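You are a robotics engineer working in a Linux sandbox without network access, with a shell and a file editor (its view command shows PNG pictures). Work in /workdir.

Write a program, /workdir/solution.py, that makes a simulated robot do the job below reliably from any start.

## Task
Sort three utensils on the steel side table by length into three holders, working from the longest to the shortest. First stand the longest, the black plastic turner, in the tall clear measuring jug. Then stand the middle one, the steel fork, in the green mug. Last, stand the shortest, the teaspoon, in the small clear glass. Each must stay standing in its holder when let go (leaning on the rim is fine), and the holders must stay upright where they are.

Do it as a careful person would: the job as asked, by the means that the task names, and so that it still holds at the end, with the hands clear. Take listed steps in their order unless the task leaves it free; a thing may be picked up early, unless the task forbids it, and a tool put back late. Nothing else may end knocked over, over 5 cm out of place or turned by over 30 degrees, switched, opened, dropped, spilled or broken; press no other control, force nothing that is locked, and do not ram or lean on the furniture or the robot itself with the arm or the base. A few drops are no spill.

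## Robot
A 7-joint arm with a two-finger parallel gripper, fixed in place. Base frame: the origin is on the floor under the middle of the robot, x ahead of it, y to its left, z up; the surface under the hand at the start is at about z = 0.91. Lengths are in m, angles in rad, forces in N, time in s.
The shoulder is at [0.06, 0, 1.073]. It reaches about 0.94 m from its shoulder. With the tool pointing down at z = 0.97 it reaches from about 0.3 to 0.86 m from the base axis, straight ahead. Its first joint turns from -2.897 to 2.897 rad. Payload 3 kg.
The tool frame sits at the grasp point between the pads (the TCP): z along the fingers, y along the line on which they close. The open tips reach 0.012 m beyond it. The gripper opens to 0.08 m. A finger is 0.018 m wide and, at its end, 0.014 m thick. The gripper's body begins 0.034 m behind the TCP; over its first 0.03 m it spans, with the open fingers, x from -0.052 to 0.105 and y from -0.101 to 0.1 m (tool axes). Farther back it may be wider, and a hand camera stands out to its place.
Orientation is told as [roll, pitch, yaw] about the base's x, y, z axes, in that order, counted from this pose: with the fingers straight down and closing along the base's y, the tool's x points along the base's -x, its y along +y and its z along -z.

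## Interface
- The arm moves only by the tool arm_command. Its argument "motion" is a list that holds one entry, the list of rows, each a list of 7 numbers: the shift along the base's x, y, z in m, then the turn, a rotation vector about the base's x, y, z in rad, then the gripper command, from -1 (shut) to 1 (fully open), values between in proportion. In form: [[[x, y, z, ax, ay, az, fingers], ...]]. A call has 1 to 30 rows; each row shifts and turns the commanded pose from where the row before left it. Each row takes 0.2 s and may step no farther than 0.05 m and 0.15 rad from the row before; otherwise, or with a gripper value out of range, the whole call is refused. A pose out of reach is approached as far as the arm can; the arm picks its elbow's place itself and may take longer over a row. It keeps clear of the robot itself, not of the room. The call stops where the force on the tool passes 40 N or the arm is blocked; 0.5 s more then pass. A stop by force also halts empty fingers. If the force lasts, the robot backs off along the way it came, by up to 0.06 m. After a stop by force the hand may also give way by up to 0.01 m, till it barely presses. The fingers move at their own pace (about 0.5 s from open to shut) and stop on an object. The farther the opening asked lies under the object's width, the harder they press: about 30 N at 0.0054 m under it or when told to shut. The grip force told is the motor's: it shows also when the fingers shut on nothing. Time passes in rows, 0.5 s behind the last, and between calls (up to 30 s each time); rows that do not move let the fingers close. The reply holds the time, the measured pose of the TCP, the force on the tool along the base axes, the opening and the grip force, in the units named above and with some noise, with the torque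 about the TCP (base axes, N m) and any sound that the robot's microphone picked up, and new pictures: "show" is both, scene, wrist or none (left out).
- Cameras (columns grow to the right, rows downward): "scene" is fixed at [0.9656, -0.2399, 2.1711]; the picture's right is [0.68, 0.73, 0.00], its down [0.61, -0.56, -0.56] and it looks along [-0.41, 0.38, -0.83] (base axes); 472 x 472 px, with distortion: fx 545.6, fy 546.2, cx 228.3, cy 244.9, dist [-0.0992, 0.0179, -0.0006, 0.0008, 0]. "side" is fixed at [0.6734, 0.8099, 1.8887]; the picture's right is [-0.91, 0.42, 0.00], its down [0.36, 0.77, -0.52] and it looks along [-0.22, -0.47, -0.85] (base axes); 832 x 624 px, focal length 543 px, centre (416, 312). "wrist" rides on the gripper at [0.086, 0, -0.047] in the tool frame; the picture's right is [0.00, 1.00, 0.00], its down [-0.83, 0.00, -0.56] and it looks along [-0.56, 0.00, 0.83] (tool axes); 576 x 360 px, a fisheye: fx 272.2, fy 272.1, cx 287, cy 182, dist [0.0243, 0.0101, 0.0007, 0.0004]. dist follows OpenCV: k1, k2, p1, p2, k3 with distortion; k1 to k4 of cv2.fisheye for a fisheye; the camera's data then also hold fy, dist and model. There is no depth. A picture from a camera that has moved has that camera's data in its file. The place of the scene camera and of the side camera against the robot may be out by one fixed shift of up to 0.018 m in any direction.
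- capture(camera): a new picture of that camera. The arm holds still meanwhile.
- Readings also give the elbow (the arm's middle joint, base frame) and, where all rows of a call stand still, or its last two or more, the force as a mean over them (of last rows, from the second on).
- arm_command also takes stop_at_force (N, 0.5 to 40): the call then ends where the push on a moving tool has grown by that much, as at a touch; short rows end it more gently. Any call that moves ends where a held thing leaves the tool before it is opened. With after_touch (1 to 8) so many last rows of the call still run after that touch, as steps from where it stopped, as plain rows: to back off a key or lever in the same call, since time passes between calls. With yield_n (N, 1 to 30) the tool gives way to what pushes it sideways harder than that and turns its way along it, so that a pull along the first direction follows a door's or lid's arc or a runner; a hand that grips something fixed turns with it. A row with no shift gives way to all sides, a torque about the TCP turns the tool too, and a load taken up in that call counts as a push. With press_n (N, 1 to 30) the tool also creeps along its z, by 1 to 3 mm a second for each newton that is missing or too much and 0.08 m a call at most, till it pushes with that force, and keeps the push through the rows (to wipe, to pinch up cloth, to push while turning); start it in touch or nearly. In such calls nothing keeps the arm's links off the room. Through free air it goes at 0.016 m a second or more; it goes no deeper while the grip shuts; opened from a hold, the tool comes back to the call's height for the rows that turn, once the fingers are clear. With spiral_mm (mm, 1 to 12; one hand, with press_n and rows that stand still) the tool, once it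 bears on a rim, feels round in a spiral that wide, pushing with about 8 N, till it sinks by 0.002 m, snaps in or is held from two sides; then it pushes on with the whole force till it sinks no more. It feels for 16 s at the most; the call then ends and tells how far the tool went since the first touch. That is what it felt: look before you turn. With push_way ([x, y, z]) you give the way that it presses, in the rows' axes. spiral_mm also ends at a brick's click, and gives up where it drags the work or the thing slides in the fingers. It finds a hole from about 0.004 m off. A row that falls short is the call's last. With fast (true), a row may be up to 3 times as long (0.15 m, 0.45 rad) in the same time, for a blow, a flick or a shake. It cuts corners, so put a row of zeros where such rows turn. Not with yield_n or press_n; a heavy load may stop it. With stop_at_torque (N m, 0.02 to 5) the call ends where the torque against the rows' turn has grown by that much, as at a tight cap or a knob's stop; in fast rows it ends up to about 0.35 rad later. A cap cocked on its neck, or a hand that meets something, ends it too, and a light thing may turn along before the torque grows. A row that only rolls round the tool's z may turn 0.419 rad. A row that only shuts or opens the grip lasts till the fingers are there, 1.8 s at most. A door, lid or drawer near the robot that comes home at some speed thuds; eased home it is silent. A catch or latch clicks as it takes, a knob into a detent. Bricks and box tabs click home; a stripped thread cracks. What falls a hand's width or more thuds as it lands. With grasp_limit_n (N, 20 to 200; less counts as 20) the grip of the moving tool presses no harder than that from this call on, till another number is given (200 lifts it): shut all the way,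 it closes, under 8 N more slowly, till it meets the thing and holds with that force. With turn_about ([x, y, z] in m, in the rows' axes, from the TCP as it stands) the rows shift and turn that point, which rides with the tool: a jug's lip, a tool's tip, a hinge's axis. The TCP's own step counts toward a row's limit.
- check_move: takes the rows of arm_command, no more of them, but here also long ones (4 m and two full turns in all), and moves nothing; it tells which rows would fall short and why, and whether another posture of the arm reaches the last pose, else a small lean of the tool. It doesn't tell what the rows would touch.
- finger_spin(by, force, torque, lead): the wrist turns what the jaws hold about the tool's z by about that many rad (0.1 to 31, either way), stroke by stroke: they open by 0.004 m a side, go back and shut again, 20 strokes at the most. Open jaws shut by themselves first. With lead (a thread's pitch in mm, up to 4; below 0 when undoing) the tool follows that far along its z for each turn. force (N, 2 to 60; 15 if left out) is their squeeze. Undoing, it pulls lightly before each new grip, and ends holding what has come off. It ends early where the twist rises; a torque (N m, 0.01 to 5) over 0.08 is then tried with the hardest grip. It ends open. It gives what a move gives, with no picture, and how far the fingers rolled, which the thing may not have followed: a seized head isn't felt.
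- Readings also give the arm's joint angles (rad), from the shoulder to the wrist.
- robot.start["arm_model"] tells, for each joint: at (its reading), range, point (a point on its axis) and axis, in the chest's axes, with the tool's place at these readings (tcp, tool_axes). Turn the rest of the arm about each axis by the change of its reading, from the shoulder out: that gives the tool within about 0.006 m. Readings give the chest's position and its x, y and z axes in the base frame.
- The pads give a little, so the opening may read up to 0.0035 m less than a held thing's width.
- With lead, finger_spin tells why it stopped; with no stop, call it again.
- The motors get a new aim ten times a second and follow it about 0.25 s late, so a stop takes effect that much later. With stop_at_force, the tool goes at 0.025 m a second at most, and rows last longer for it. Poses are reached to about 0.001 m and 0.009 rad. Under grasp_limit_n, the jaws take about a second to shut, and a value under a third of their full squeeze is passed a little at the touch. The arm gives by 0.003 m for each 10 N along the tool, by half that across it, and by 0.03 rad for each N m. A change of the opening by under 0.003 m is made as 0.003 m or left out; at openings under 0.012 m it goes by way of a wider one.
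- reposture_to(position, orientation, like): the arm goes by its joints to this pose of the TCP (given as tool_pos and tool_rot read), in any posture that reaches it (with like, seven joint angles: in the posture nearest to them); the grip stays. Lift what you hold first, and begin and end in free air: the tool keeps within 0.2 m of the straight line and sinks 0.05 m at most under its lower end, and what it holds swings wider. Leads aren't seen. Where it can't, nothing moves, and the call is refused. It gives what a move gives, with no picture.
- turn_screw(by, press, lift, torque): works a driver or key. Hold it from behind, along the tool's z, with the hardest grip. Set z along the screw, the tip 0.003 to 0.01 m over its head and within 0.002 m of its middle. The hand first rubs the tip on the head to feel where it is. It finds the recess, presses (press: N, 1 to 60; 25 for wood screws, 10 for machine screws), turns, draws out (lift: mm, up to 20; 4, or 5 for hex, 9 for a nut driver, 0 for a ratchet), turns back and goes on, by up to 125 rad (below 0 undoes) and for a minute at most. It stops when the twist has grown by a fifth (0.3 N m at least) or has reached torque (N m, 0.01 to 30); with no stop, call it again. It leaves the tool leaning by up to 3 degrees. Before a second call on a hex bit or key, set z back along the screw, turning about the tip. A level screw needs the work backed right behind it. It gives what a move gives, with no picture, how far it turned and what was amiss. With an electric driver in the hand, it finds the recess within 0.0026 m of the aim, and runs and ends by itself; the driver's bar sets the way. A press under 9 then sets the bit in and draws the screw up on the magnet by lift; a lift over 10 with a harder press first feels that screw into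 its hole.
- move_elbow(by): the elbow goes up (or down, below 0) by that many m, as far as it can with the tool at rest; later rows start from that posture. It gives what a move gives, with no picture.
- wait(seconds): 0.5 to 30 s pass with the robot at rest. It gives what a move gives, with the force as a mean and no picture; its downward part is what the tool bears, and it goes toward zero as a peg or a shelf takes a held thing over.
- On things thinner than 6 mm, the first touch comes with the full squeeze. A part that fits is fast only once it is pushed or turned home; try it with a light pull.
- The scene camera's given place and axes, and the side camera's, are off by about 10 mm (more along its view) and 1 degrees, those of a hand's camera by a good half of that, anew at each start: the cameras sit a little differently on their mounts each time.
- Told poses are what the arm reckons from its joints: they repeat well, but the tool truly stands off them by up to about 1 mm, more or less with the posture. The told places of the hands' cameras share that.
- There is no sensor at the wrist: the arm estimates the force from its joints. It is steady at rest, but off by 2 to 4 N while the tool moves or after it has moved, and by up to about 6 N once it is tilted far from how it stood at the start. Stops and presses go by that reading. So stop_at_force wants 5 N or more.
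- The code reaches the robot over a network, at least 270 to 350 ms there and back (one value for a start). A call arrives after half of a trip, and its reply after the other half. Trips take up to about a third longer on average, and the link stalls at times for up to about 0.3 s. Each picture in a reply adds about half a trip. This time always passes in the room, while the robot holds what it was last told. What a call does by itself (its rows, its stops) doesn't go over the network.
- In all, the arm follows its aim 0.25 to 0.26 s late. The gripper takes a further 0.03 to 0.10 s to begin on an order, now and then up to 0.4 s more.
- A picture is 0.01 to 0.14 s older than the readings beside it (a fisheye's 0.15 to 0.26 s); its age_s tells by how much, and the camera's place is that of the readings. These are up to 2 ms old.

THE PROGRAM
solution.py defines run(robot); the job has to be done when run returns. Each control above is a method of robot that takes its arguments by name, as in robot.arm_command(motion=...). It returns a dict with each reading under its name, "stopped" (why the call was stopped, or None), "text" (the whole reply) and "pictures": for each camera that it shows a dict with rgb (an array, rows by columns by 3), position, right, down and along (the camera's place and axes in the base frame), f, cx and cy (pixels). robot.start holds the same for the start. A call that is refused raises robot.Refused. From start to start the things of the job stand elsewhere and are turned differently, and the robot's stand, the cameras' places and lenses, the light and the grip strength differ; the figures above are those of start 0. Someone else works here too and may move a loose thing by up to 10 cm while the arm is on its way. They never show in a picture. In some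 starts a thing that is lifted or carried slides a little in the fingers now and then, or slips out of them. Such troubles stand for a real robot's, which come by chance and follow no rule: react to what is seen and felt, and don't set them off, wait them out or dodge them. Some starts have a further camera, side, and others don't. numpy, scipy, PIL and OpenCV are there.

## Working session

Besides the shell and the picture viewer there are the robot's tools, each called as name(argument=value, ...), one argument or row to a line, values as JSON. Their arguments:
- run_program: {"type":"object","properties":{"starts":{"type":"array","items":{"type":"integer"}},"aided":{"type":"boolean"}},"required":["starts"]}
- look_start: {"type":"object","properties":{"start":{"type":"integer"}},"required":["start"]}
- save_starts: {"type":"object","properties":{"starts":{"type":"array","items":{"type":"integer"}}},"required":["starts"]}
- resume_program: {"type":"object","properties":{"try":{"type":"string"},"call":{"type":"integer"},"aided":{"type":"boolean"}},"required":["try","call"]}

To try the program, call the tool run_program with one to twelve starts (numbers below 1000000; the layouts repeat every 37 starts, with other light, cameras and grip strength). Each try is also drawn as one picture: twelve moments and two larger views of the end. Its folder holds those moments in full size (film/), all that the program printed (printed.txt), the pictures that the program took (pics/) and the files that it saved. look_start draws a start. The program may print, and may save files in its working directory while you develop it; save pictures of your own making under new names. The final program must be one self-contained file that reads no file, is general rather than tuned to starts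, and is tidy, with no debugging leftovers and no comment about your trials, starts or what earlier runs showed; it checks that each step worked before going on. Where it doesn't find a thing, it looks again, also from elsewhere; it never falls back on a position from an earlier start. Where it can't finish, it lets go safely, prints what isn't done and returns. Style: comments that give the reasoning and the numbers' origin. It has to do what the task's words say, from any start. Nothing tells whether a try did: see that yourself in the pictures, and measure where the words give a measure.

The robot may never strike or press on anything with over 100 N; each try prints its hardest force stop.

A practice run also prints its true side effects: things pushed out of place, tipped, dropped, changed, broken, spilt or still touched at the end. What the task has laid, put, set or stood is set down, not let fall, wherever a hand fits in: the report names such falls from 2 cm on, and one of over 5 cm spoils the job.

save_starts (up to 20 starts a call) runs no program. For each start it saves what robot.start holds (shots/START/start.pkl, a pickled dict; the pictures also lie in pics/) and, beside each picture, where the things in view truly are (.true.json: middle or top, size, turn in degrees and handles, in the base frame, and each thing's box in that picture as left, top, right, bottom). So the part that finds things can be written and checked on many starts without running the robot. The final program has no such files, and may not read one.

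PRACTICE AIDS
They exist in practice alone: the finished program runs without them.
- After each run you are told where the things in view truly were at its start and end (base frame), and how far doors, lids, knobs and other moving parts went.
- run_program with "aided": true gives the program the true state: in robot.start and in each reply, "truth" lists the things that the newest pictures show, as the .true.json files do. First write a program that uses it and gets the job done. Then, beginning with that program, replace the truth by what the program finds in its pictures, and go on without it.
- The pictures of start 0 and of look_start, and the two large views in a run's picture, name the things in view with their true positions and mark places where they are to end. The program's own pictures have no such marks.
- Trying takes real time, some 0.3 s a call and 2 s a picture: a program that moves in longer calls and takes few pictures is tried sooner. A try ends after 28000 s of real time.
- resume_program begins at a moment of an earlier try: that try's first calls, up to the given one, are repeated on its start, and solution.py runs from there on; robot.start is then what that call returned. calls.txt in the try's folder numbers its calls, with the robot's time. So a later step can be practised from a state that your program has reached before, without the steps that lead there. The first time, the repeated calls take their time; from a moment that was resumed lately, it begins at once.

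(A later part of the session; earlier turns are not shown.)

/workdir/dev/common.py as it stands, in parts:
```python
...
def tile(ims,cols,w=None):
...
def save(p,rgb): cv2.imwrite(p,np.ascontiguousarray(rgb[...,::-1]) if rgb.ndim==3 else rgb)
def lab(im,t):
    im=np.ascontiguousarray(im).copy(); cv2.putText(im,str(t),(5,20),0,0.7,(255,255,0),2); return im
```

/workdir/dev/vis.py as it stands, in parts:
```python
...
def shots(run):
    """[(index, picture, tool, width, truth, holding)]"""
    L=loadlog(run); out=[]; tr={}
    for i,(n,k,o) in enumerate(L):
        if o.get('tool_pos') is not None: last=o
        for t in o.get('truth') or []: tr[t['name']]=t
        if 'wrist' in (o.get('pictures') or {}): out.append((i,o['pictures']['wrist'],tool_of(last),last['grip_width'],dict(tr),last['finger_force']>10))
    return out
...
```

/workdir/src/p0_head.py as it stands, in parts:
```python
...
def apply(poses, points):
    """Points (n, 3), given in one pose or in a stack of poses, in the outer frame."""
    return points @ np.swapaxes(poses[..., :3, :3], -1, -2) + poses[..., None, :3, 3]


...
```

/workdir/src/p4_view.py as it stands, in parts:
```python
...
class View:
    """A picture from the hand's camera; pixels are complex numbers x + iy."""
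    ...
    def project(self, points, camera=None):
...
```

```bash
cd /workdir/src; cat p6_job.py
```

```text
# ---------------------------------------------------------------- grips and stands

def grips(shape, lying, along, tilt, roll=0, skew=0, flip=0):
    """Tool poses on a lying utensil, the openings to come down with, and a cost for each.

    `tilt` points the fingers toward the head, `roll` leans the hand to a side and `skew` turns
    it about the vertical, all in degrees.  Unflipped, the camera is on the head's side.
    """
    along, tilt, roll, skew, flip = np.broadcast_arrays(along, tilt, roll, skew, flip)
    tools = (pose(apply(lying, shape.point(along))) @ about("z", bearing(lying[:3, 0]) + skew * DEG)
             @ about("x", roll * DEG) @ about("y", -tilt * DEG) @ about("x", np.pi) @ about("z", np.pi * flip))
    # 7 mm to spare on each side; a wider opening would lift a rolled hand too far off the table.
    openings = 2 * np.interp(along, *shape.halves) + 0.014 + 0.018 * np.abs(np.tan(skew * DEG))
    corner = np.stack([np.full_like(openings, 0.009), openings / 2 + 0.012, np.full_like(openings, 0.012)], 1)
    tools[:, 2, 3] = np.maximum(tools[:, 2, 3], TABLE + (np.abs(tools[:, 2, :3]) * corner).sum(1))
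    # The bite is the pad's area beyond the handle's line: from 40 mm2 on it holds well.
    line = apply(np.linalg.inv(tools) @ lying, shape.point(along[:, None] + np.linspace(-0.02, 0.02, 41)))
    bite = 1e3 * (np.clip(0.012 - line[..., 2], 0, 0.012) * (np.abs(line[..., 0]) < 0.009)).sum(1)
    costs = np.where(bite < 8, np.inf, np.clip(40 / (bite + 1) - 1, 0, None))
    return tools, openings, costs + 0.08 * np.abs(roll) + 0.05 * np.abs(skew)


def lifts(tools, drawn_back=0):
    """Moves 80 mm off the table; drawn back along the fingers, they spare some reach."""
    ways = unit(UP - np.reshape(drawn_back, (-1, 1)) * tools[:, :3, 2])
    return pose(ways[:, None] * np.array([[0], [0.04], [0.08]])) @ tools[:, None]


def standing_tool(shape, held, lean):
    """The tool as it stands the utensil in its holder at the origin, leaning away from the hand to x."""
    holder = PAIRS[shape]
    spine = apply(held, shape.spine)
    shaft = unit(spine[norm(spine).argmin()] - spine[-1])
    across = unit(np.cross(shaft, UP))
    tool = np.eye(4)
    tool[:3, :3] = about("y", lean * DEG)[:3, :3] @ [np.cross(across, shaft), across, shaft]
    edges = apply(tool @ held, shape.edges)
    radii, heights = holder.inside
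    edges += (heights[0] + shape.thickness / 2 - edges[:, 2].min()) * UP - edges[-1] * [1, 1, 0]
    # It goes in straight down, so it is put where its edges have the most room at the end.
    inside = edges[edges[:, 2] < holder.top]
    shifts = combinations(np.linspace(-0.04, 0.02, 61), np.linspace(-0.05, 0.05, 101), [0]).T
    room = (np.interp(inside[:, 2], heights, radii) - norm((inside + shifts[:, None])[..., :2])).min(1)
    return pose(edges[-1] - apply(tool @ held, shape.edges)[-1] + shifts[room.argmax()]) @ tool


def level_shift(before, after):
    """The shift and the turn about the vertical that lead from one lying pose to the other."""
    turn = about("z", bearing(after[:3, 0]) - bearing(before[:3, 0]))
    return pose(after[:3, 3] * [1, 1, 0]) @ turn @ pose(before[:3, 3] * [-1, -1, 0])


def apart(shape, one, other):
    return norm(apply(one, shape.spine) - apply(other, shape.spine)).max()


# ---------------------------------------------------------------- the job

class Job:
    def __init__(self, robot):
        self.body = Body(robot)
        self.eyes = Eyes(self.body)
        self.places = self.eyes.places
        self.in_hand, self.held = None, None  # a utensil, and its pose in the tool's frame
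        self.hull = None
        self.misses = []  # where the fingers shut in vain, as poses in the utensil's frame

    def obstacles(self, but=None):
        if self.hull is None:
            return [(0, 0, 2, TABLE + 0.27)]  # till the table is surveyed, keep over its tallest thing
        return [block for shape, place in self.places.items() if shape not in (but, self.in_hand)
                for block in shape.blocks(place)]

    def inland(self, points):
        """How far points lie inside the polygon of the things found, where the table is sure to be."""
        return -(points[..., :2] @ self.hull[:, :2].T + self.hull[:, 2]).max(-1)

    def risk(self, points):
        """About 1 where a load that slips would land on another thing or near the table's edge."""
        over = gaps(points * [1, 1, 0], self.obstacles())
        return np.clip(1 - over / 0.05, 0, 1) + np.clip(1 - self.inland(points) / 0.06, 0, 3)

    def plans(self, moves, costs, but=None, opening=0.03, load=NO_LOAD, most=60):
        return plan_moves(self.body.arm, self.body.joints, moves, costs, self.obstacles(but), opening, load, most)

    def arrive(self, plan):
        self.body.travel(plan.tools[-1], plan.joints[-1], self.obstacles(), self.risk)

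    def hold(self, shape=None, held=None):
        self.in_hand, self.held = shape, held
        self.body.load = shape.balls(held) if shape else NO_LOAD

    # -------------------------------- looking

    def look_at(self, target, distances, slopes, headings=np.arange(0, 360, 30), sides=(0,), then=None):
        """A picture of a place from the handiest of these viewpoints, or None if none is in reach.

        Slopes count down from level and headings from the way out from the robot, in degrees.
        `sides` puts the place beside a held utensil, and `then` is the posture wanted next.
        """
        distance, slope, turn, side = combinations(distances, slopes, headings, sides)
        # The camera looks along x with its picture upside down, and 10 degrees past the place,
        # which centres that in the part of the picture that the fingers leave free.
        cameras = (pose(target) @ about("z", bearing(target - self.body.arm.shoulder) + turn * DEG)
                   @ about("y", slope * DEG) @ pose(distance[:, None] * [-1, 0, 0])
                   @ about("y", -10 * DEG) @ about("z", side * DEG) @ pose(turn=np.full(3, 2 * np.pi / 27 ** 0.5)))
        tools = cameras @ np.linalg.inv(self.eyes.mount)
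        costs = 2 * norm(tools[:, :3, 3] - self.body.tool[:3, 3])
        if self.in_hand:
            costs += self.risk((tools @ self.held)[:, :3, 3])
        if then is not None:
            costs += 0.5 * norm(turn_between(tools, then))
        plans = self.plans(tools[:, None], costs, opening=self.body.opening, load=self.body.load, most=30)
        if not plans:
            debug('no view', np.round(target, 2), distances, headings)
            return None
        self.arrive(plans[0])
        return self.eyes.look()

    def survey(self):
        """Sweeps round the robot till all is found, then looks from the sides to correct the camera."""
        shoulder = self.body.arm.shoulder * [1, 1, 0] + TABLE * UP
        ways = list(np.arange(-75, 76, 30) * DEG)
        for count in range(len(ways)):
            if count >= 3 and not self.eyes.missing():
                break
            seen = [place[:3, 3] for place in self.places.values()] or [self.body.tool[:3, 3]]
            way = min(ways, key=lambda way: abs(way - bearing(np.mean(seen, 0) - shoulder)))
            ways.remove(way)
            self.look_at(shoulder + 0.5 * heading(way), [0.5], [70, 78], headings=[-15, 0, 15])
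            self.eyes.map_things()
        self.fence()
        middle = np.mean([self.places[shape][:3, 3] for shape in (*PAIRS, *PAIRS.values()) if shape in self.places], 0)
        out = unit((middle - shoulder) * [1, 1, 0])
        for turn, shift in ((-75, 0.12), (0, 0), (75, -0.12), (180, 0)):
            self.look_at(middle + shift * np.cross(UP, out) + (0.15 * (turn == 0)) * out, [0.38], [68, 80, 92],
                         headings=[turn - 15, turn, turn + 15])
        self.eyes.map_things()
        self.fence()

    def fence(self):
        self.hull = ConvexHull([place[:2, 3] for place in self.places.values()]).equations

    def find(self, shape):
        """Looks for a thing that is not where it was, from ever more viewpoints."""
        target = self.places[shape][:3, 3] * [1, 1, 0] + TABLE * UP
        views = []
        for distances, headings in (([0.3, 0.36], np.arange(-30, 31, 15)), ([0.3, 0.36], [-90, -60, 60, 90])):
            views.append(self.look_at(target, distances, [55, 68, 80, 92], headings))
        if not self.eyes.search(shape, views):
            raise Trouble(f"the {shape.name} is nowhere to be seen")

    # -------------------------------- picking up and laying down

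    def plan_grips(self, shape, lying, *choices, extra=lambda *options: 0, most=60):
        *options, drawn_back = combinations(*choices, (0, 1))
        tools, openings, costs = grips(shape, lying, *options)
        for miss in self.misses:
            tried = lying @ miss
            costs += (norm(tools[:, :3, 3] - tried[:3, 3]) < 0.005) & (norm(turn_between(tools, tried)) < 0.15)
        plans = self.plans(lifts(tools, drawn_back), costs + extra(*options), shape, np.median(openings), most=most)
        return [(plan, openings[plan.index]) for plan in plans]

    def direct_grips(self, shape, lying):
        """Grips from which the utensil can be stood; the more the hand leans, the higher it stays then."""
        for plan, opening in self.plan_grips(shape, lying, shape.holds[:1], (35, 27, 18, 9, 0),
                                             extra=lambda along, tilt: 0.05 * (35 - tilt))[:6]:
            if self.plan_stand(shape, np.linalg.inv(plan.tools[0]) @ lying):
                return plan, opening
        return None

    def plan_pick(self, shape):
        lying = self.places[shape]
        direct = self.direct_grips(shape, lying)
        if direct and direct[0].cost < 3.5:
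            return direct
        tilts = (0, -12, 12, -24, 24, -35, 35)
        for rolls, skews, most in (((0, -7, 7), (0,), 60), ((0, -7, 7, -14, 14, -20, 20), (0, -25, 25), 300)):
            fetches = self.plan_grips(shape, lying, shape.holds, tilts, rolls, skews, (0, 1), most=most,
                                      extra=lambda along, tilt, *_: 3 + 0.005 * np.abs(tilt) + 10 * np.abs(along - shape.holds[0]))
            best = min(fetches[:1] + [direct] * bool(direct), key=lambda option: option[0].cost, default=None)
            if best and best[0].cost < 5.5:
                break
        if not best:
            raise Trouble(f"no grip reaches the {shape.name}")
        return best

    def pick(self, shape):
        planned = self.places[shape]
        plan, opening = self.plan_pick(shape)
        debug('pick', shape.name, plan.index, round(plan.cost, 2), np.round((np.linalg.inv(planned) @ plan.tools[0])[:3, 2:].T, 3).tolist())
        self.body.grip(opening)
        self.arrive(plan)
        grip, _, above = plan.tools
        # Look from 80 mm and again from 25 mm up, since the utensil may be moved as the hand comes.
        for share in (0.3, 0):
            if not self.eyes.follow(shape, self.eyes.look()):
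                raise Trouble(f"the {shape.name} is not where it was")
            if apart(shape, planned, self.places[shape]) > 0.012:
                return  # the plan no longer holds
            grip, _, above = level_shift(planned, self.places[shape]) @ plan.tools
            if share:
                self.body.go(pose(share * (above - grip)[:3, 3]) @ grip)
        # Where the table sets the depth, the tips feel for it.
        self.body.feel(pose(-0.0015 * UP) @ grip)
        debug('down', self.body.stopped, np.round(1e3 * (self.body.tool[:3, 3] - grip[:3, 3]), 1))
        miss = np.linalg.inv(self.places[shape]) @ grip
        if self.body.tool[2, 3] > grip[2, 3] + 0.004:
            self.misses.append(miss)
            raise Trouble(f"the fingers met something over the {shape.name}")
        self.body.grip(0)
        debug('shut', self.body.width)
        if not self.body.gripping():
            self.misses.append(miss)
            raise Trouble(f"the fingers shut beside the {shape.name}")
        # The pads centre the handle between them and turn it their way.
        held = np.linalg.inv(self.body.tool) @ self.places[shape]
        way = held[:3, 0]
        held = pose(turn=np.cross(way, unit(way * [1, 0, 1]))) @ held
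        spine = apply(held, shape.spine)
        self.hold(shape, pose(spine[norm(spine).argmin()] * [0, -1, 0]) @ held)
        self.body.go(above)

    def lay_aside(self):
        """Lays the utensil on a free spot of the table where a direct grip reaches it."""
        shape, lying = self.in_hand, self.places[self.in_hand]
        radius, angle, turn = combinations(np.arange(0.36, 0.75, 0.04), np.arange(-90, 91, 5) * DEG,
                                           np.arange(-100, 101, 20) * DEG)
        spots = (pose(self.body.arm.shoulder * [1, 1, 0] + radius[:, None] * heading(angle)) @ about("z", angle + turn)
                 @ shape.at_rest(face_down=lying[2, 2] < 0))
        spots = spots[self.inland(apply(spots, shape.spine[[0, -1]])).min(1) > 0]
        spots = spots[gaps(apply(spots, shape.edges[::3]), self.obstacles()).min(1) > 0.02]
        lays = lifts(spots @ np.linalg.inv(self.held))
        costs = (2 * norm(spots[:, :3, 3] - self.body.tool[:3, 3]) + 0.5 * self.risk(spots[:, :3, 3])
                 + 0.2 * norm(turn_between(self.body.tool, lays[:, 0])))
        tools, _, grip_costs = grips(shape, shape.at_rest(lying[2, 2] < 0), np.full(5, shape.holds[0]), np.array((35, 27, 18, 9, 0)))
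        regrip = np.linalg.inv(shape.at_rest(lying[2, 2] < 0)) @ tools[np.argmin(grip_costs + 0.45 * np.arange(5))]
        costs += np.where(hand_clearance(lays[:, 0], self.obstacles(), 0.03, NO_LOAD) > 0.012, 0, np.inf)
        costs += self.body.arm.overreach(lays).max(1)
        regrips = self.plans(lifts(spots @ regrip), costs, most=120)
        plans = regrips and self.plans(lays[[plan.index for plan in regrips]],
                                       np.array([plan.cost for plan in regrips]), load=self.body.load)
        if not plans:
            raise Trouble(f"there is no free spot for the {shape.name}")
        down, _, above = plans[0].tools
        debug('lay', len(spots), len(regrips), round(plans[0].cost, 2))
        self.arrive(plans[0])
        self.body.go(pose(0.025 * UP) @ down)
        self.body.feel(pose(-0.002 * UP) @ down)
        debug('laid', self.body.stopped, np.round(1e3 * (self.body.tool[:3, 3] - down[:3, 3]), 1))
        self.places[shape] = down @ self.held
        self.let_go()
        self.body.go(above)

    def let_go(self):
        self.hold()
        self.body.grip(min(self.body.width + 0.016, 0.08))

    # -------------------------------- standing

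    def plan_stand(self, shape, held):
        """The hand may come from any side; it starts with the head 20 mm over the rim."""
        holder = PAIRS[shape]
        if held[0, 0] < 0.5 or (np.linalg.inv(held)[0, 3] > shape.holds[0] + 0.012):
            return None
        sides = np.arange(0, 360, 15) * DEG
        rises = np.outer([0, 0.5, 1], (holder.top - holder.inside[1, 0] + 0.02) * UP)
        for lean in shape.leans:
            moves = pose(self.places[holder][:3, 3] + rises) @ (about("z", sides) @ standing_tool(shape, held, lean))[:, None]
            plans = self.plans(moves, np.zeros(len(sides)), shape)
            if plans and plans[0].cost < 4:
                break
        return plans[0] if plans else None

    def check_hold(self, view):
        """Measures how the utensil now sits in the fingers, and tells how far it has slid."""
        shape, before = self.in_hand, self.held
        held = self.eyes.in_hand(shape, before, view)
        self.hold(shape, held)
        return apart(shape, before, held)

    def stand(self, plan):
        shape, holder = self.in_hand, PAIRS[self.in_hand]
        # From over the holder the camera does not see it, so it is checked on the way there.
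        view = self.look_at(self.places[holder][:3, 3] + holder.top / 2 * UP, [0.22, 0.29], [40, 55],
                            np.arange(0, 360, 20), sides=(-22, 22), then=plan.tools[-1])
        if view:
            if not self.eyes.follow(holder, view):
                self.find(holder)
            self.check_hold(view)
        for _ in range(3):
            plan = self.plan_stand(shape, self.held)
            if not plan:
                return
            debug('stand', shape.name, plan.index, round(plan.cost, 2))
            self.arrive(plan)
            if self.check_hold(self.eyes.look()) < 0.004:
                break
        down, halfway, above = plan.tools
        self.body.feel(halfway)
        self.body.check(halfway)
        self.eyes.follow(holder, self.eyes.look())
        self.body.feel(pose(-0.002 * UP) @ down)
        debug('in', self.body.stopped, np.round(1e3 * (self.body.tool[:3, 3] - down[:3, 3]), 1), self.body.width)
        self.eyes.follow(holder, self.eyes.look())
        if not self.body.gripping():
            raise Trouble("the utensil slipped out of the fingers")
        self.places[shape] = self.body.tool @ self.held
        self.let_go()
        self.body.go(pose(0.07 * unit(UP - down[:3, 2])) @ self.body.tool)
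        self.eyes.stands(shape, [self.eyes.look(), self.look_at(self.places[holder][:3, 3] + holder.top * UP, [0.25], [45, 60, 75])])

    def sort_one(self, shape):
        for _ in range(16):
            try:
                if self.eyes.standing(shape):
                    return
                if not self.in_hand:
                    self.pick(shape)
                elif plan := self.plan_stand(shape, self.held):
                    self.stand(plan)
                else:
                    self.lay_aside()
            except Trouble as trouble:
                print(f"{shape.name}: {trouble}")
                if self.body.gripping():
                    raise
                if self.in_hand:
                    self.places[shape] = pose((self.body.tool @ self.held)[:3, 3] * [1, 1, 0]) @ shape.at_rest(False)
                self.let_go()
                self.body.slide(pose(0.05 * UP) @ self.body.tool)
                self.find(shape)
        raise Trouble('gave up')


def run(robot):
    job = Job(robot)
    job.survey()
    for shape in PAIRS:
        job.sort_one(shape)
```

```bash
cd /workdir/dev; for f in common.py vis.py aided_eyes.py wrap.py mka.sh mk.sh fake.py dbg.sh wr.py; do echo "=== $f"; cat $f; done
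```

```text
=== common.py
import pickle, json, glob, numpy as np, cv2
NAMES=['black turner','fork','teaspoon','measuring jug','tea mug','small glass']
def load(i):
    s=pickle.load(open(f'/workdir/shots/{i}/start.pkl','rb'))
    th={}
    for f in glob.glob(f'/workdir/shots/{i}/pics/*.true.json'):
        for t in json.load(open(f))['things']:
            if 'size' in t: th[t['name']]=t
    return s,th
def tile(ims,cols,w=None):
    if w: ims=[cv2.resize(i,(w,int(i.shape[0]*w/i.shape[1])),interpolation=cv2.INTER_AREA if w<i.shape[1] else cv2.INTER_CUBIC) for i in ims]
    H=max(i.shape[0] for i in ims);W=max(i.shape[1] for i in ims)
    rows=(len(ims)+cols-1)//cols
    o=np.zeros((rows*H,cols*W,3),np.uint8)
    for k,i in enumerate(ims):
        if i.ndim==2: i=np.dstack([i]*3)
        o[k//cols*H:k//cols*H+i.shape[0],k%cols*W:k%cols*W+i.shape[1]]=i
    return o
def save(p,rgb): cv2.imwrite(p,np.ascontiguousarray(rgb[...,::-1]) if rgb.ndim==3 else rgb)
def lab(im,t):
    im=np.ascontiguousarray(im).copy(); cv2.putText(im,str(t),(5,20),0,0.7,(255,255,0),2); return im
=== vis.py
import sys,time,glob,os
from common import *
from geo import loadlog
for p in ('p0_head','p1_shapes','p2_arm','p3_body','p4_view','p5_eyes'):
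    if os.path.exists(f'/workdir/src/{p}.py'): exec(compile(open(f'/workdir/src/{p}.py').read(),p,'exec'))
_s=open('/workdir/dev/aided_eyes.py').read(); exec(_s[:_s.index('class Eyes')])
def debug(*a): pass
def tool_of(o): return pose(o['tool_pos'],Rotation.from_euler('xyz',o['tool_rot']).as_rotvec())@HAND_DOWN
def shots(run):
    """[(index, picture, tool, width, truth, holding)]"""
    L=loadlog(run); out=[]; tr={}
    for i,(n,k,o) in enumerate(L):
        if o.get('tool_pos') is not None: last=o
        for t in o.get('truth') or []: tr[t['name']]=t
        if 'wrist' in (o.get('pictures') or {}): out.append((i,o['pictures']['wrist'],tool_of(last),last['grip_width'],dict(tr),last['finger_force']>10))
    return out
def start_truth(run):
    th=load(int(run.split('start')[1])%37)[1]; P={TRUE[n]:true_place(th[n]) for n in NAMES}
    F=P[TURNER]; F=pose(F[:3,3]*[1,1,0]+TABLE*UP,UP*(bearing(F[:3,0])-95*DEG))@pose((-.0145,.049,0))
    P.update({DISH:F,PAD:F@pose((.196,.384,0)),ROLL:F@pose((.793,-.242,0)),TRAY:F@pose((-.135,.219,0),UP*133*DEG)})
    return P
def show_field(F):
    h=np.uint8((np.angle(F)%(2*np.pi))/np.pi*90); return cv2.cvtColor(np.dstack([h,np.full_like(h,255),np.uint8(np.clip(abs(F),0,1)*255)]),cv2.COLOR_HSV2RGB)
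def draw(view,items,k=1,base=None):
    im=cv2.resize(view.rgb if base is None else base,None,fx=k,fy=k,interpolation=cv2.INTER_CUBIC); im=np.uint8(im*cv2.resize(.6+.4*view.free,None,fx=k,fy=k)[...,None])
    for sh,P,*c in items:
        m,n,l=view.trace(sh,P[None])
        for p in m[0]:
            if abs(p)<1e4: cv2.circle(im,(int(round(((p.real+.5)*k-.5)*16)),int(round(((p.imag+.5)*k-.5)*16))),14,c[0] if c else (255,0,0),-1,cv2.LINE_AA,4)
    return im
=== aided_eyes.py


TRUE={'black turner':TURNER,'fork':FORK,'teaspoon':SPOON,'measuring jug':JUG,'tea mug':MUG,'small glass':GLASS}
def true_place(t):
    sh=TRUE[t['name']]; yaw=t['yaw']*DEG; c=np.array(t['centre'])*[1,1,0]
    if isinstance(sh,Round): return pose(c+TABLE*UP+{JUG:-.0145,MUG:-.019,GLASS:0}[sh]*heading(yaw),UP*yaw)
    if t['centre'][2]>.96 and 40<t['tilt']<140:
        pitch=np.arcsin(min(1,(t['foot_top_z'][1]-t['foot_top_z'][0])/(2*sh.tip[0])))
        return pose(t['centre'])@about('z',yaw+np.pi*(sh is TURNER))@about('y',pitch)@pose((0,0,-.01))
    if sh is TURNER:
        P=pose(c,UP*(yaw+np.pi))
        if t['foot_top_z'][0]>.913: return P@pose((0,0,TABLE+.0097),(0,2*DEG,0))
        return P@sh.at_rest(t['tilt']>90)
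    return pose(c,UP*yaw)@sh.at_rest(t['tilt']>90)
class Eyes:
    def __init__(s,body):
        s.body=body; s.places={}; s.truth={}; s.take(body.robot.start)
        p=body.robot.start['pictures']['wrist']; C=np.eye(4); C[:3]=np.c_[p['right'],p['down'],p['along'],p['position']]
        s.mount=np.linalg.inv(body.tool)@C
        for c in ('scene','side'): s.take(body.robot.capture(camera=c))
        F=s.truth[TURNER]; F=pose(F[:3,3]*[1,1,0]+TABLE*UP,UP*(bearing(F[:3,0])-95*DEG))@pose((-.0145,.049,0))
        s.truth.update({DISH:F,PAD:F@pose((.196,.384,0)),ROLL:F@pose((.793,-.242,0)),TRAY:F@pose((-.135,.219,0),UP*45*DEG)})
        s.cams=[C]; s.map_things()
    def take(s,o):
        for t in o['truth']:
            if t['name'] in TRUE: s.truth[TRUE[t['name']]]=true_place(t)
    def look(s):
        o=s.body.robot.capture(camera='wrist'); s.take(o); s.cams.append(s.body.tool@s.mount); return o
    def map_things(s):
        for sh,P in s.truth.items():
            for C in s.cams:
                v=apply(np.linalg.inv(C),P[None,:3,3])[0]
                if norm(v)<.75 and abs(np.arctan2(v[0],v[2]))<.85 and -.6<np.arctan2(v[1],v[2])<.45: s.places[sh]=P
        if len(s.cams)>6: s.places.update(s.truth)
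    def missing(s): return len(s.places)<10
    def follow(s,shape,view):
        ok=norm(s.truth[shape][:3,3]-s.places[shape][:3,3])<.02
        if ok: s.places[shape]=s.truth[shape]
        return ok
    def search(s,shape,views):
        for c in ('scene','side'): s.take(s.body.robot.capture(camera=c))
        s.places[shape]=s.truth[shape]; return True
    def in_hand(s,shape,held,view): return held
    def stands(s,shape,views): s.places[shape]=s.truth[shape]
    def standing(s,shape):
        P=s.places[shape]; return abs(P[2,0])>.6 and norm((P-s.places[PAIRS[shape]])[:2,3])<.06
=== wrap.py


import pickle, time, traceback
LOG=[]
def debug(*a):
    with open('debug.txt','a') as f: print(len(LOG)-1,*a,file=f)
class Rec:
    def __init__(s,r): s._r=r; s.start=r.start; s.Refused=r.Refused; LOG.append(('start',{},r.start))
    def __getattr__(s,n):
        def f(**k):
            o=getattr(s._r,n)(**k); LOG.append((n,k,o)); return o
        return f
_run=run
_print=print
def print(*a,**k):
    if not k: debug('PRINT',*a)
    _print(*a,**k)
def run(robot):
    t=time.process_time()
    try: _run(Rec(robot))
    except Exception: print(traceback.format_exc()[-600:])
    finally:
        debug('cpu',round(time.process_time()-t)); pickle.dump(LOG,open('log.pkl','wb'))
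    try:
        b=Body(robot); b.note(robot.wait(seconds=.5)); b.opening=.08; b.slide(pose(.1*UP)@b.tool)
        q=np.array([bearing(b.tool[:3,3])-.0,-.3,0,1.3,0,.6,0.]); q[0]=-1.2 if q[0]>0 else 1.2
        T=b.arm.forward(q[None])[0][0]; b.travel(T,q,[(0,0,2,TABLE+.27)],None); robot.capture(camera='wrist')
    except Exception as e: debug('park',e)
=== mka.sh
#!/bin/sh
cd /workdir/dev; S=../src; ./mk.sh $S/p0_head.py $S/p1_shapes.py $S/p2_arm.py $S/p3_body.py aided_eyes.py $S/p6_job.py wrap.py
=== mk.sh
#!/bin/sh
cd /workdir/dev; cat "$@" > /workdir/solution.py
=== fake.py
# kinematic stand-in for the robot: checks the planning alone, on every layout
import sys,time,builtins
from common import *
src=open('/workdir/solution.py').read(); exec(src[:src.index('import pickle, time')])
OUT=[]
def debug(*a): OUT.append(' '.join(map(str,a)))
class Fake:
    class Refused(Exception): pass
    def __init__(s,i):
        s.start,th=load(i); s.start['truth']=[]; s.arm=Arm(s.start); s.q=s.arm.home.copy(); s.w=.08; s.n=0
        s.P={TRUE[n]:true_place(th[n]) for n in NAMES}; s.held=None
    def reply(s):
        s.n+=1; T=s.arm.forward(s.q[None])[0][0]
        if s.held: s.P[s.held[0]]=T@s.held[1]
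        return {'joint angles':s.q,'grip_width':s.w,'tool_pos':T[:3,3],'tool_rot':Rotation.from_matrix((T@HAND_DOWN)[:3,:3]).as_euler('xyz'),'stopped':None}
    def capture(s,camera): return {'truth':s.P}
    def reposture_to(s,position,orientation,like):
        s.q=s.arm.solve((pose(position,Rotation.from_euler('xyz',orientation).as_rotvec())@HAND_DOWN)[None],np.array([like]))[0][0]; return s.reply()
    def arm_command(s,motion,**k):
        T=s.arm.forward(s.q[None])[0][0]; d=np.sum(motion[0],0); G=pose(turn=d[3:6])@T; G[:3,3]=T[:3,3]+d[:3]
        s.q=s.arm.solve(G[None],s.q[None])[0][0]; w=(motion[0][-1][6]+1)*.04
        if w<1e-6:
            if not s.held:
                sh=min(PAIRS,key=lambda u:norm(apply(s.P[u],u.spine)-G[:3,3]).min()); s.held=(sh,np.linalg.inv(G)@s.P[sh])
            s.w=.007
        else:
            if s.held and abs(s.P[s.held[0]][2,0])<.5:
                sh=s.held[0]; P=s.P[sh]; s.P[sh]=pose(P[:3,3]*[1,1,0])@about('z',bearing(P[:3,0]))@sh.at_rest(False)
            s.held=None; s.w=w
        return s.reply()
def take(s,o): s.truth.update(o['truth'])
Eyes.take=take
V='-v' in sys.argv
for i in [int(a) for a in sys.argv[1:] if a!='-v']:
    OUT.clear(); f=Fake(i); t=time.time()
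    try: run(f)
    except Trouble as e: OUT.append('FAIL '+str(e))
    if V: print('\n'.join(OUT))
    print(i,f.n,round(time.time()-t),' '.join({'pick':lambda w:'|'+w[1][:2]+' '+w[3],'lay':lambda w:'L'+w[3],'stand':lambda w:'S'+w[3],'no':lambda w:'noview','FAIL':' '.join,'route':lambda w:'(lack%s)'%w[3] if float(w[3])>.003 else ''}.get(o.split()[0],lambda w:'')(o.split()) for o in OUT).replace('  ',' ').replace('  ',' ').replace('  ',' '),flush=True)
=== dbg.sh
#!/bin/bash
for d in /workdir/runs/$1; do echo "== $(basename $d)"; sed 's/stopped in row \([0-9]*\): the force on the tool changed.*got/T\1/; s/\[\[.*\]\]//; s/teaspoon/sp/g; s/turner/tu/g; s/  */ /g; s/None //' $d/debug.txt | awk '$2!="route" || $5>0.003' | cut -c1-${2:-110} | tr '\n' ';'; echo; done
=== wr.py
import sys
from common import *
from geo import *
L=loadlog(sys.argv[1]); a,b=int(sys.argv[2]),int(sys.argv[3]); cam=sys.argv[4] if len(sys.argv)>4 else 'wrist'
ims=[lab(o['pictures'][cam]['rgb'],i) for i,(n,k,o) in enumerate(L) if a<=i<=b and cam in (o.get('pictures') or {})]
print(len(ims)); save('a.png',tile(ims,int(sys.argv[5]) if len(sys.argv)>5 else 4,int(sys.argv[6]) if len(sys.argv)>6 else 400))
```

View /workdir/start0/pics/000_side.png

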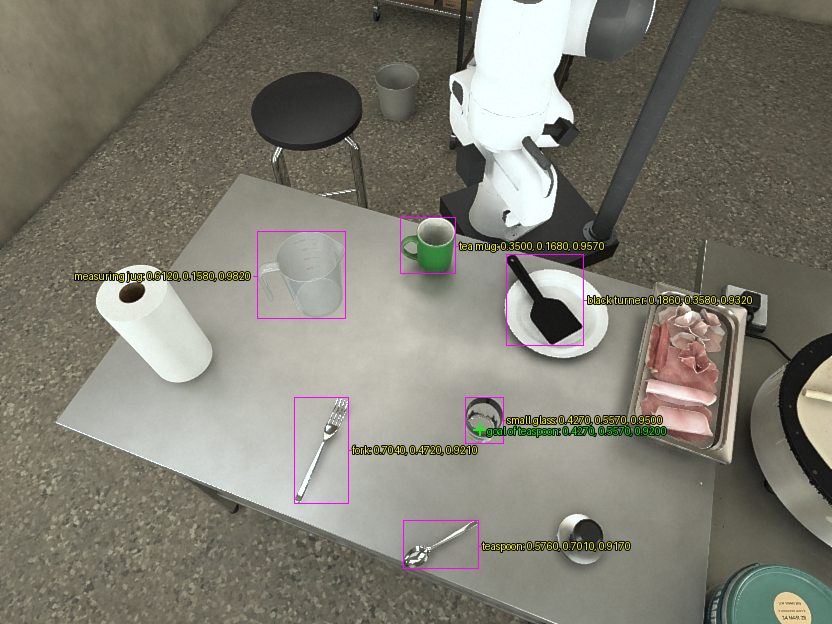

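```bash
cd /workdir/dev; cat geo.py | head -40; python wr.py 009_start7 0 400 wrist 5 380; ./dbg.sh '009_start7'
```

```text
import numpy as np, cv2, pickle
from scipy.spatial.transform import Rotation as Rot
from scipy.optimize import least_squares
Z=np.array([0,0,1.])
class Cam:
    def __init__(s,p,corr=None):
        s.p=p; s.rgb=p['rgb']; s.set(corr)
    def set(s,corr):
        p=s.p; R=np.c_[p['right'],p['down'],p['along']]; R=Rot.from_matrix(R).as_matrix(); c=np.array(p['position'],float)
        if corr is not None: c=c+R@corr[:3]; R=R@Rot.from_rotvec(corr[3:]).as_matrix()
        s.R,s.c=R,c; return s
    def proj(s,P):
        p=s.p; X=(np.asarray(P)-s.c)@s.R; r=np.hypot(X[...,0],X[...,1])+1e-12; d=p.get('dist')
        if p.get('model')=='fisheye':
            t=np.arctan2(r,X[...,2]); k=t*(1+d[0]*t**2+d[1]*t**4+d[2]*t**6+d[3]*t**8)/r; x,y=X[...,0]*k,X[...,1]*k
        else:
            x,y=X[...,0]/X[...,2],X[...,1]/X[...,2]
            if d is not None:
                r2=x*x+y*y; k=1+d[0]*r2+d[1]*r2**2+d[4]*r2**3
                x,y=x*k+2*d[2]*x*y+d[3]*(r2+2*x*x),y*k+d[2]*(r2+2*y*y)+2*d[3]*x*y
        return np.stack([p['cx']+p['f']*x,p['cy']+p.get('fy',p['f'])*y],-1)
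    def ray(s,uv):
        p=s.p; uv=np.array(uv,float).reshape(-1,1,2); K=np.array([[p['f'],0,p['cx']],[0,p.get('fy',p['f']),p['cy']],[0,0,1]])
        n=cv2.fisheye.undistortPoints(uv,K,np.array(p['dist'])) if p.get('model')=='fisheye' else cv2.undistortPoints(uv,K,p.get('dist'))
        n=n.reshape(-1,2); return np.c_[n,np.ones(len(n))]@s.R.T
    def hit(s,uv,z):
        r=s.ray(uv); return s.c+r*((z-s.c[2])/r[:,2])[:,None]
    def warp(s,o,ex,ey,w,h,img=None):
        g=np.array(o)+np.arange(w)[None,:,None]*np.array(ex)+np.arange(h)[:,None,None]*np.array(ey)
        uv=s.proj(g).astype(np.float32); return cv2.remap(s.rgb if img is None else img,uv[...,0],uv[...,1],cv2.INTER_CUBIC)
def loadlog(run): return pickle.load(open(f'/workdir/runs/{run}/log.pkl','rb'))
from scipy.ndimage import map_coordinates
def grad(rgb,s=.7):
    g=cv2.GaussianBlur(np.log(rgb.astype(np.float32).mean(2)+20),(0,0),s)
    return cv2.Sobel(g,-1,1,0)/8,cv2.Sobel(g,-1,0,1)/8
def ring(c,r,z,n=120):
    a=np.arange(n)*2*np.pi/n; return np.c_[c[0]+r*np.cos(a),c[1]+r*np.sin(a),np.full(n,z)],np.c_[-np.sin(a),np.cos(a),0*a]
def snap(cam,P,T,reach,thr=.01):
    if not hasattr(cam,'g'): cam.g=grad(cam.rgb)
    u=cam.proj(P); t=cam.proj(P+1e-4*T)-u; t/=np.linalg.norm(t,axis=1)[:,None]; n=np.c_[-t[:,1],t[:,0]]
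40
== 009_start7
38 pick tu 39 4.05 ;47 down [-0.1 0.7 -1.5];48 shut 0.0247;49 lay 206 42 1.52;54 laid [-0.2 0.7 -0.9];56 pick tu 0 0.53 ;65 down [ 0. 0.7 -1.2];66 shut 0.0251;76 stand tu 22 0.5;84 in [ 0. -0.4 -0.3] 0.0251;91 pick fork 0 0.39 ;100 down [0.8 0.1 0.2];101 shut 0.0082;109 stand fork 23 0.36;115 in [0.3 0.4 0.1] 0.0082;122 pick sp 793 4.71 ;128 PRINT sp: the sp is not where it was;133 no view [0.7 0.56 0.91] [0.3, 0.36] [-90, -60, 60, 90];135 pick sp 3 0.92 ;142 down [ 0.4 -1.1 0.3];143 shut 0.0065;152 stand sp 12 0.91;157 in [ 0.6 0. -1.7] 0.0063;164 cpu 15;164 park the arm refused a move: it found no way there; nothing moved;
```

View /workdir/dev/a.png

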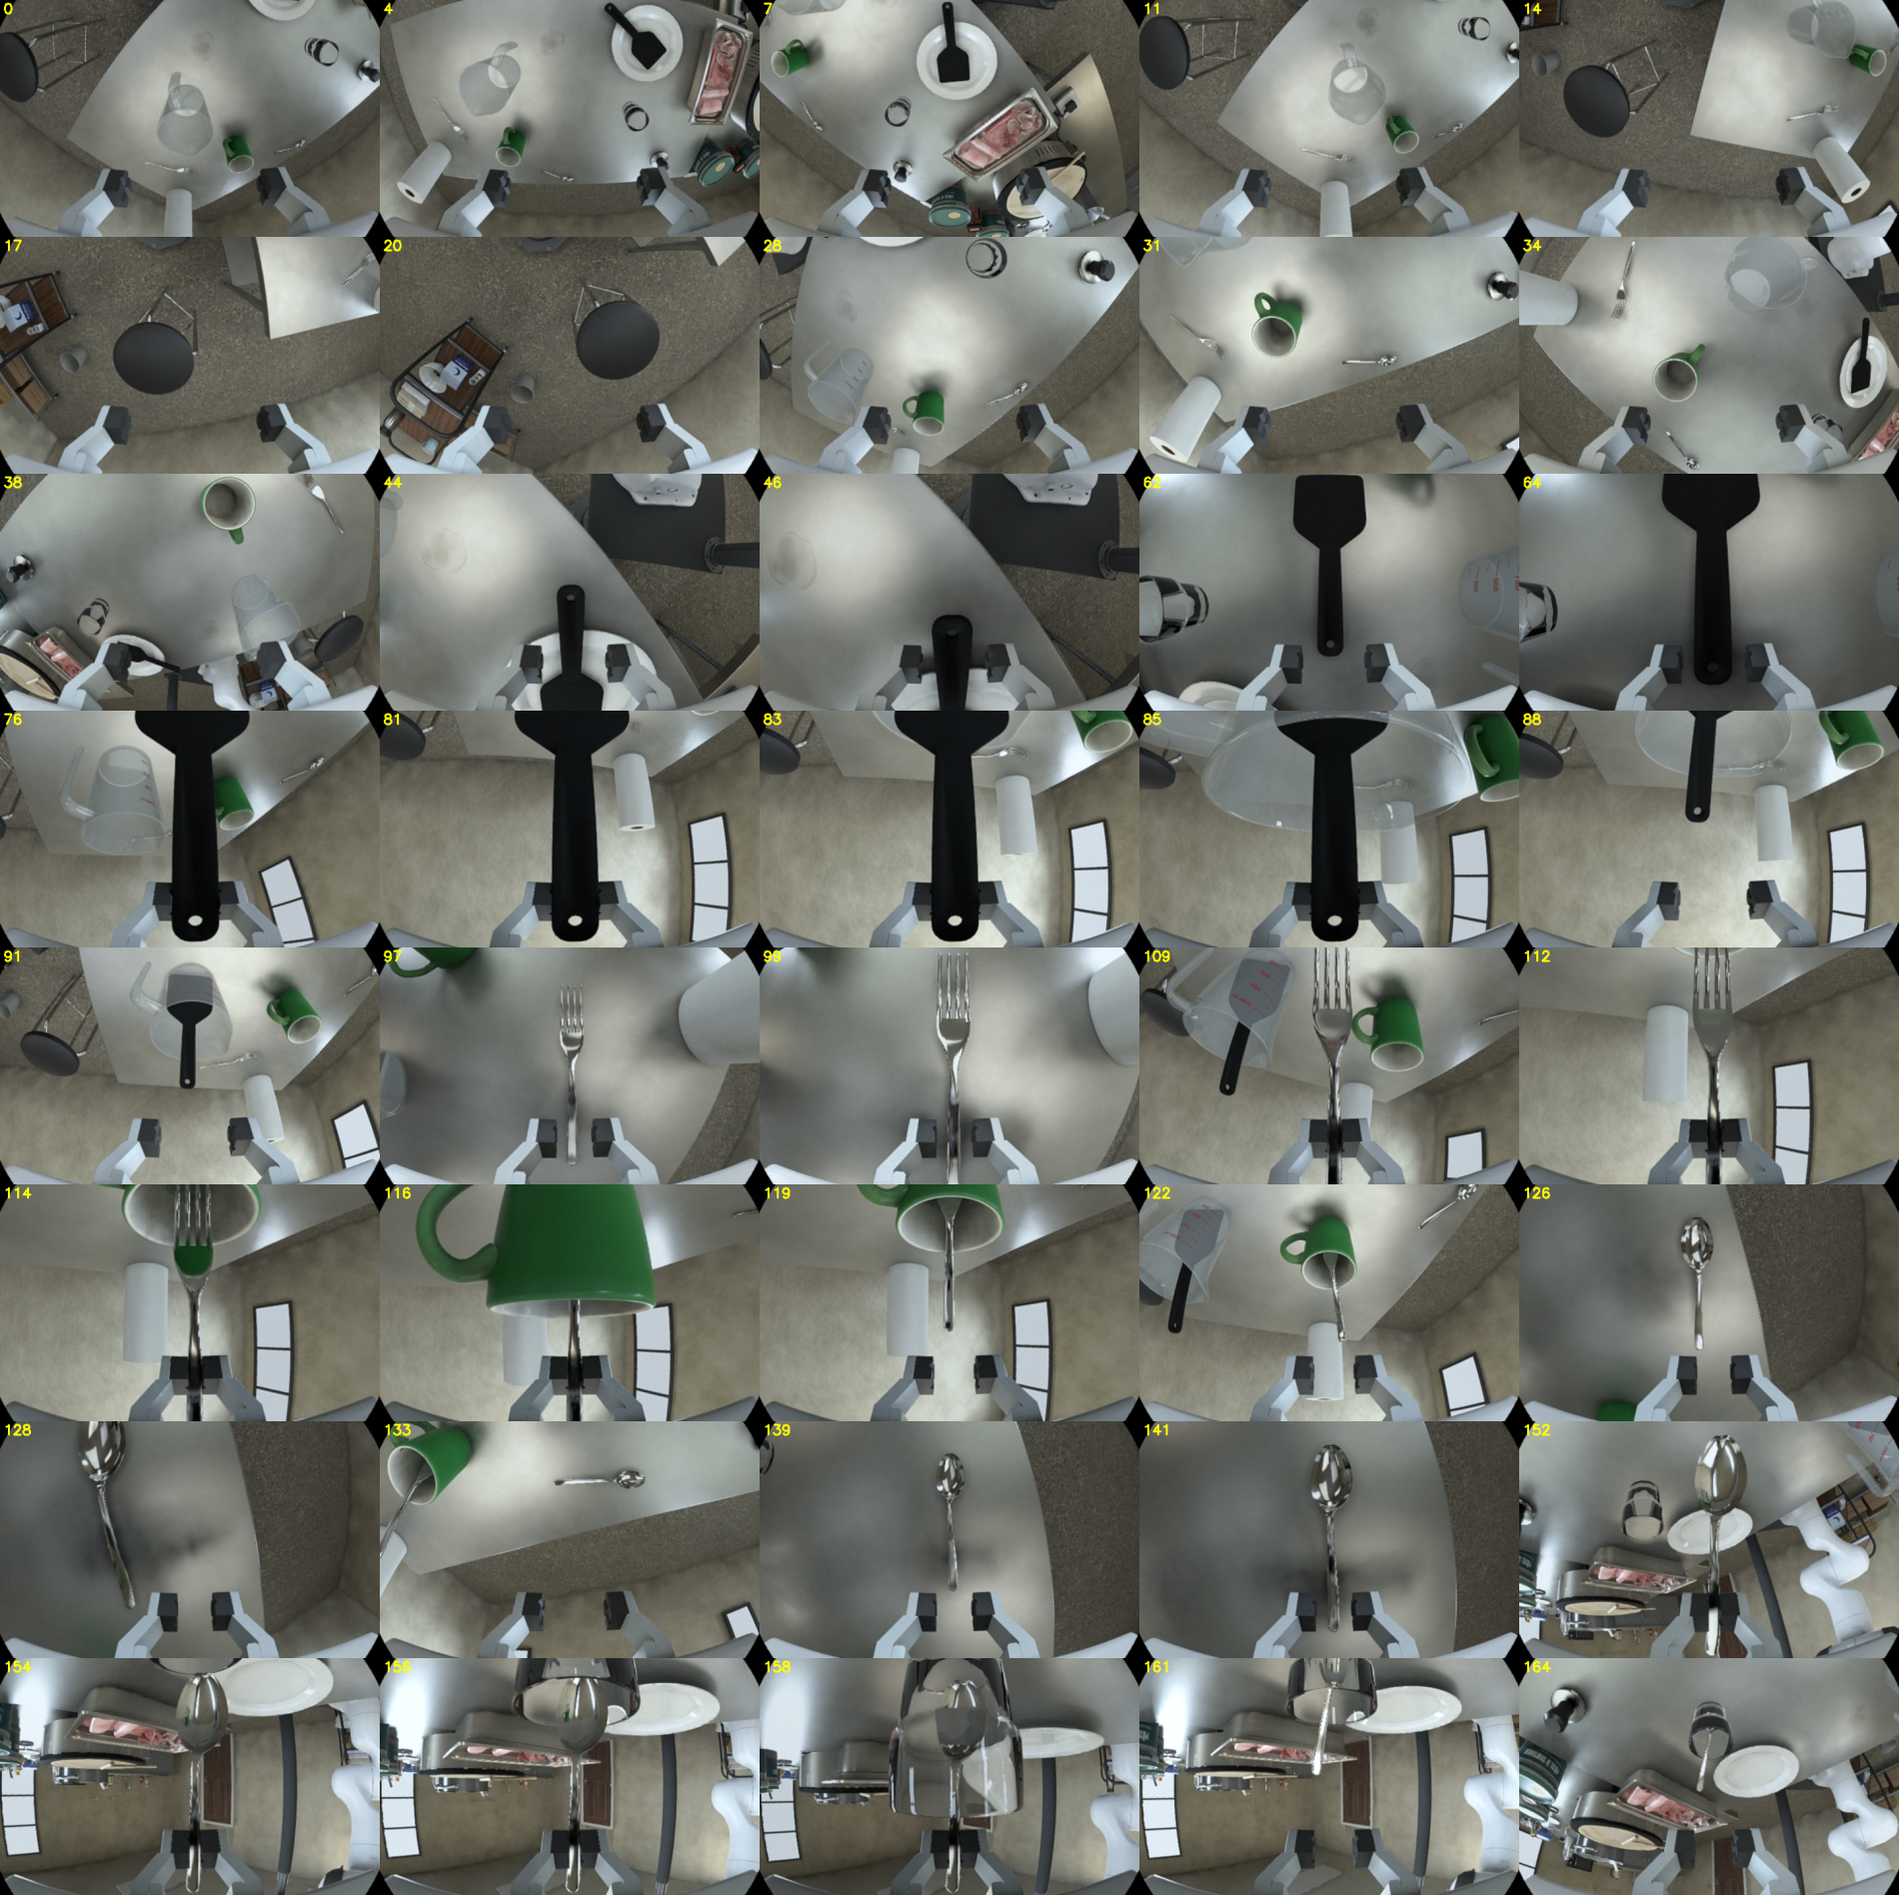

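```bash
cd /workdir/dev; cat > t1.py <<'E'
from vis import *
ims=[]
for run,idx in (('009_start7',(31,97,112)),('009_start10',None),('009_start14',None)):
    S=shots(run)
    if idx is None: idx=[S[2][0],[s[0] for s in S if .015<s[3]<.03 and not s[5]][0],[s[0] for s in S if s[5] and s[3]<.01][0]]
    for i,p,T,w,tr,h in S:
        if i in idx:
            v=View(p,T,w,np.eye(4)); k=2
            im=cv2.resize(np.uint8(255*(p['rgb']/255)**.6),None,fx=k,fy=k,interpolation=cv2.INTER_CUBIC)
            for side in (-1,1):
                for z,c in ((.012,(255,0,0)),(0,(0,255,0)),(-.008,(0,0,255))):
                    q=v.project(apply(T,np.array([(x,side*(w/2+y),z) for x,y in ((.009,0),(.009,.014),(-.009,.014),(-.009,0))])))
                    cv2.polylines(im,[np.int32(np.c_[q.real+.5,q.imag+.5]*k)],True,c,1)
            ims.append(lab(im[440:,250 if w>.05 else 376:][:,:650 if w>.05 else 400],f'{i} {w}'))
save('a.png',tile(ims,3))
E
python t1.py
```

```text
(no output)
```

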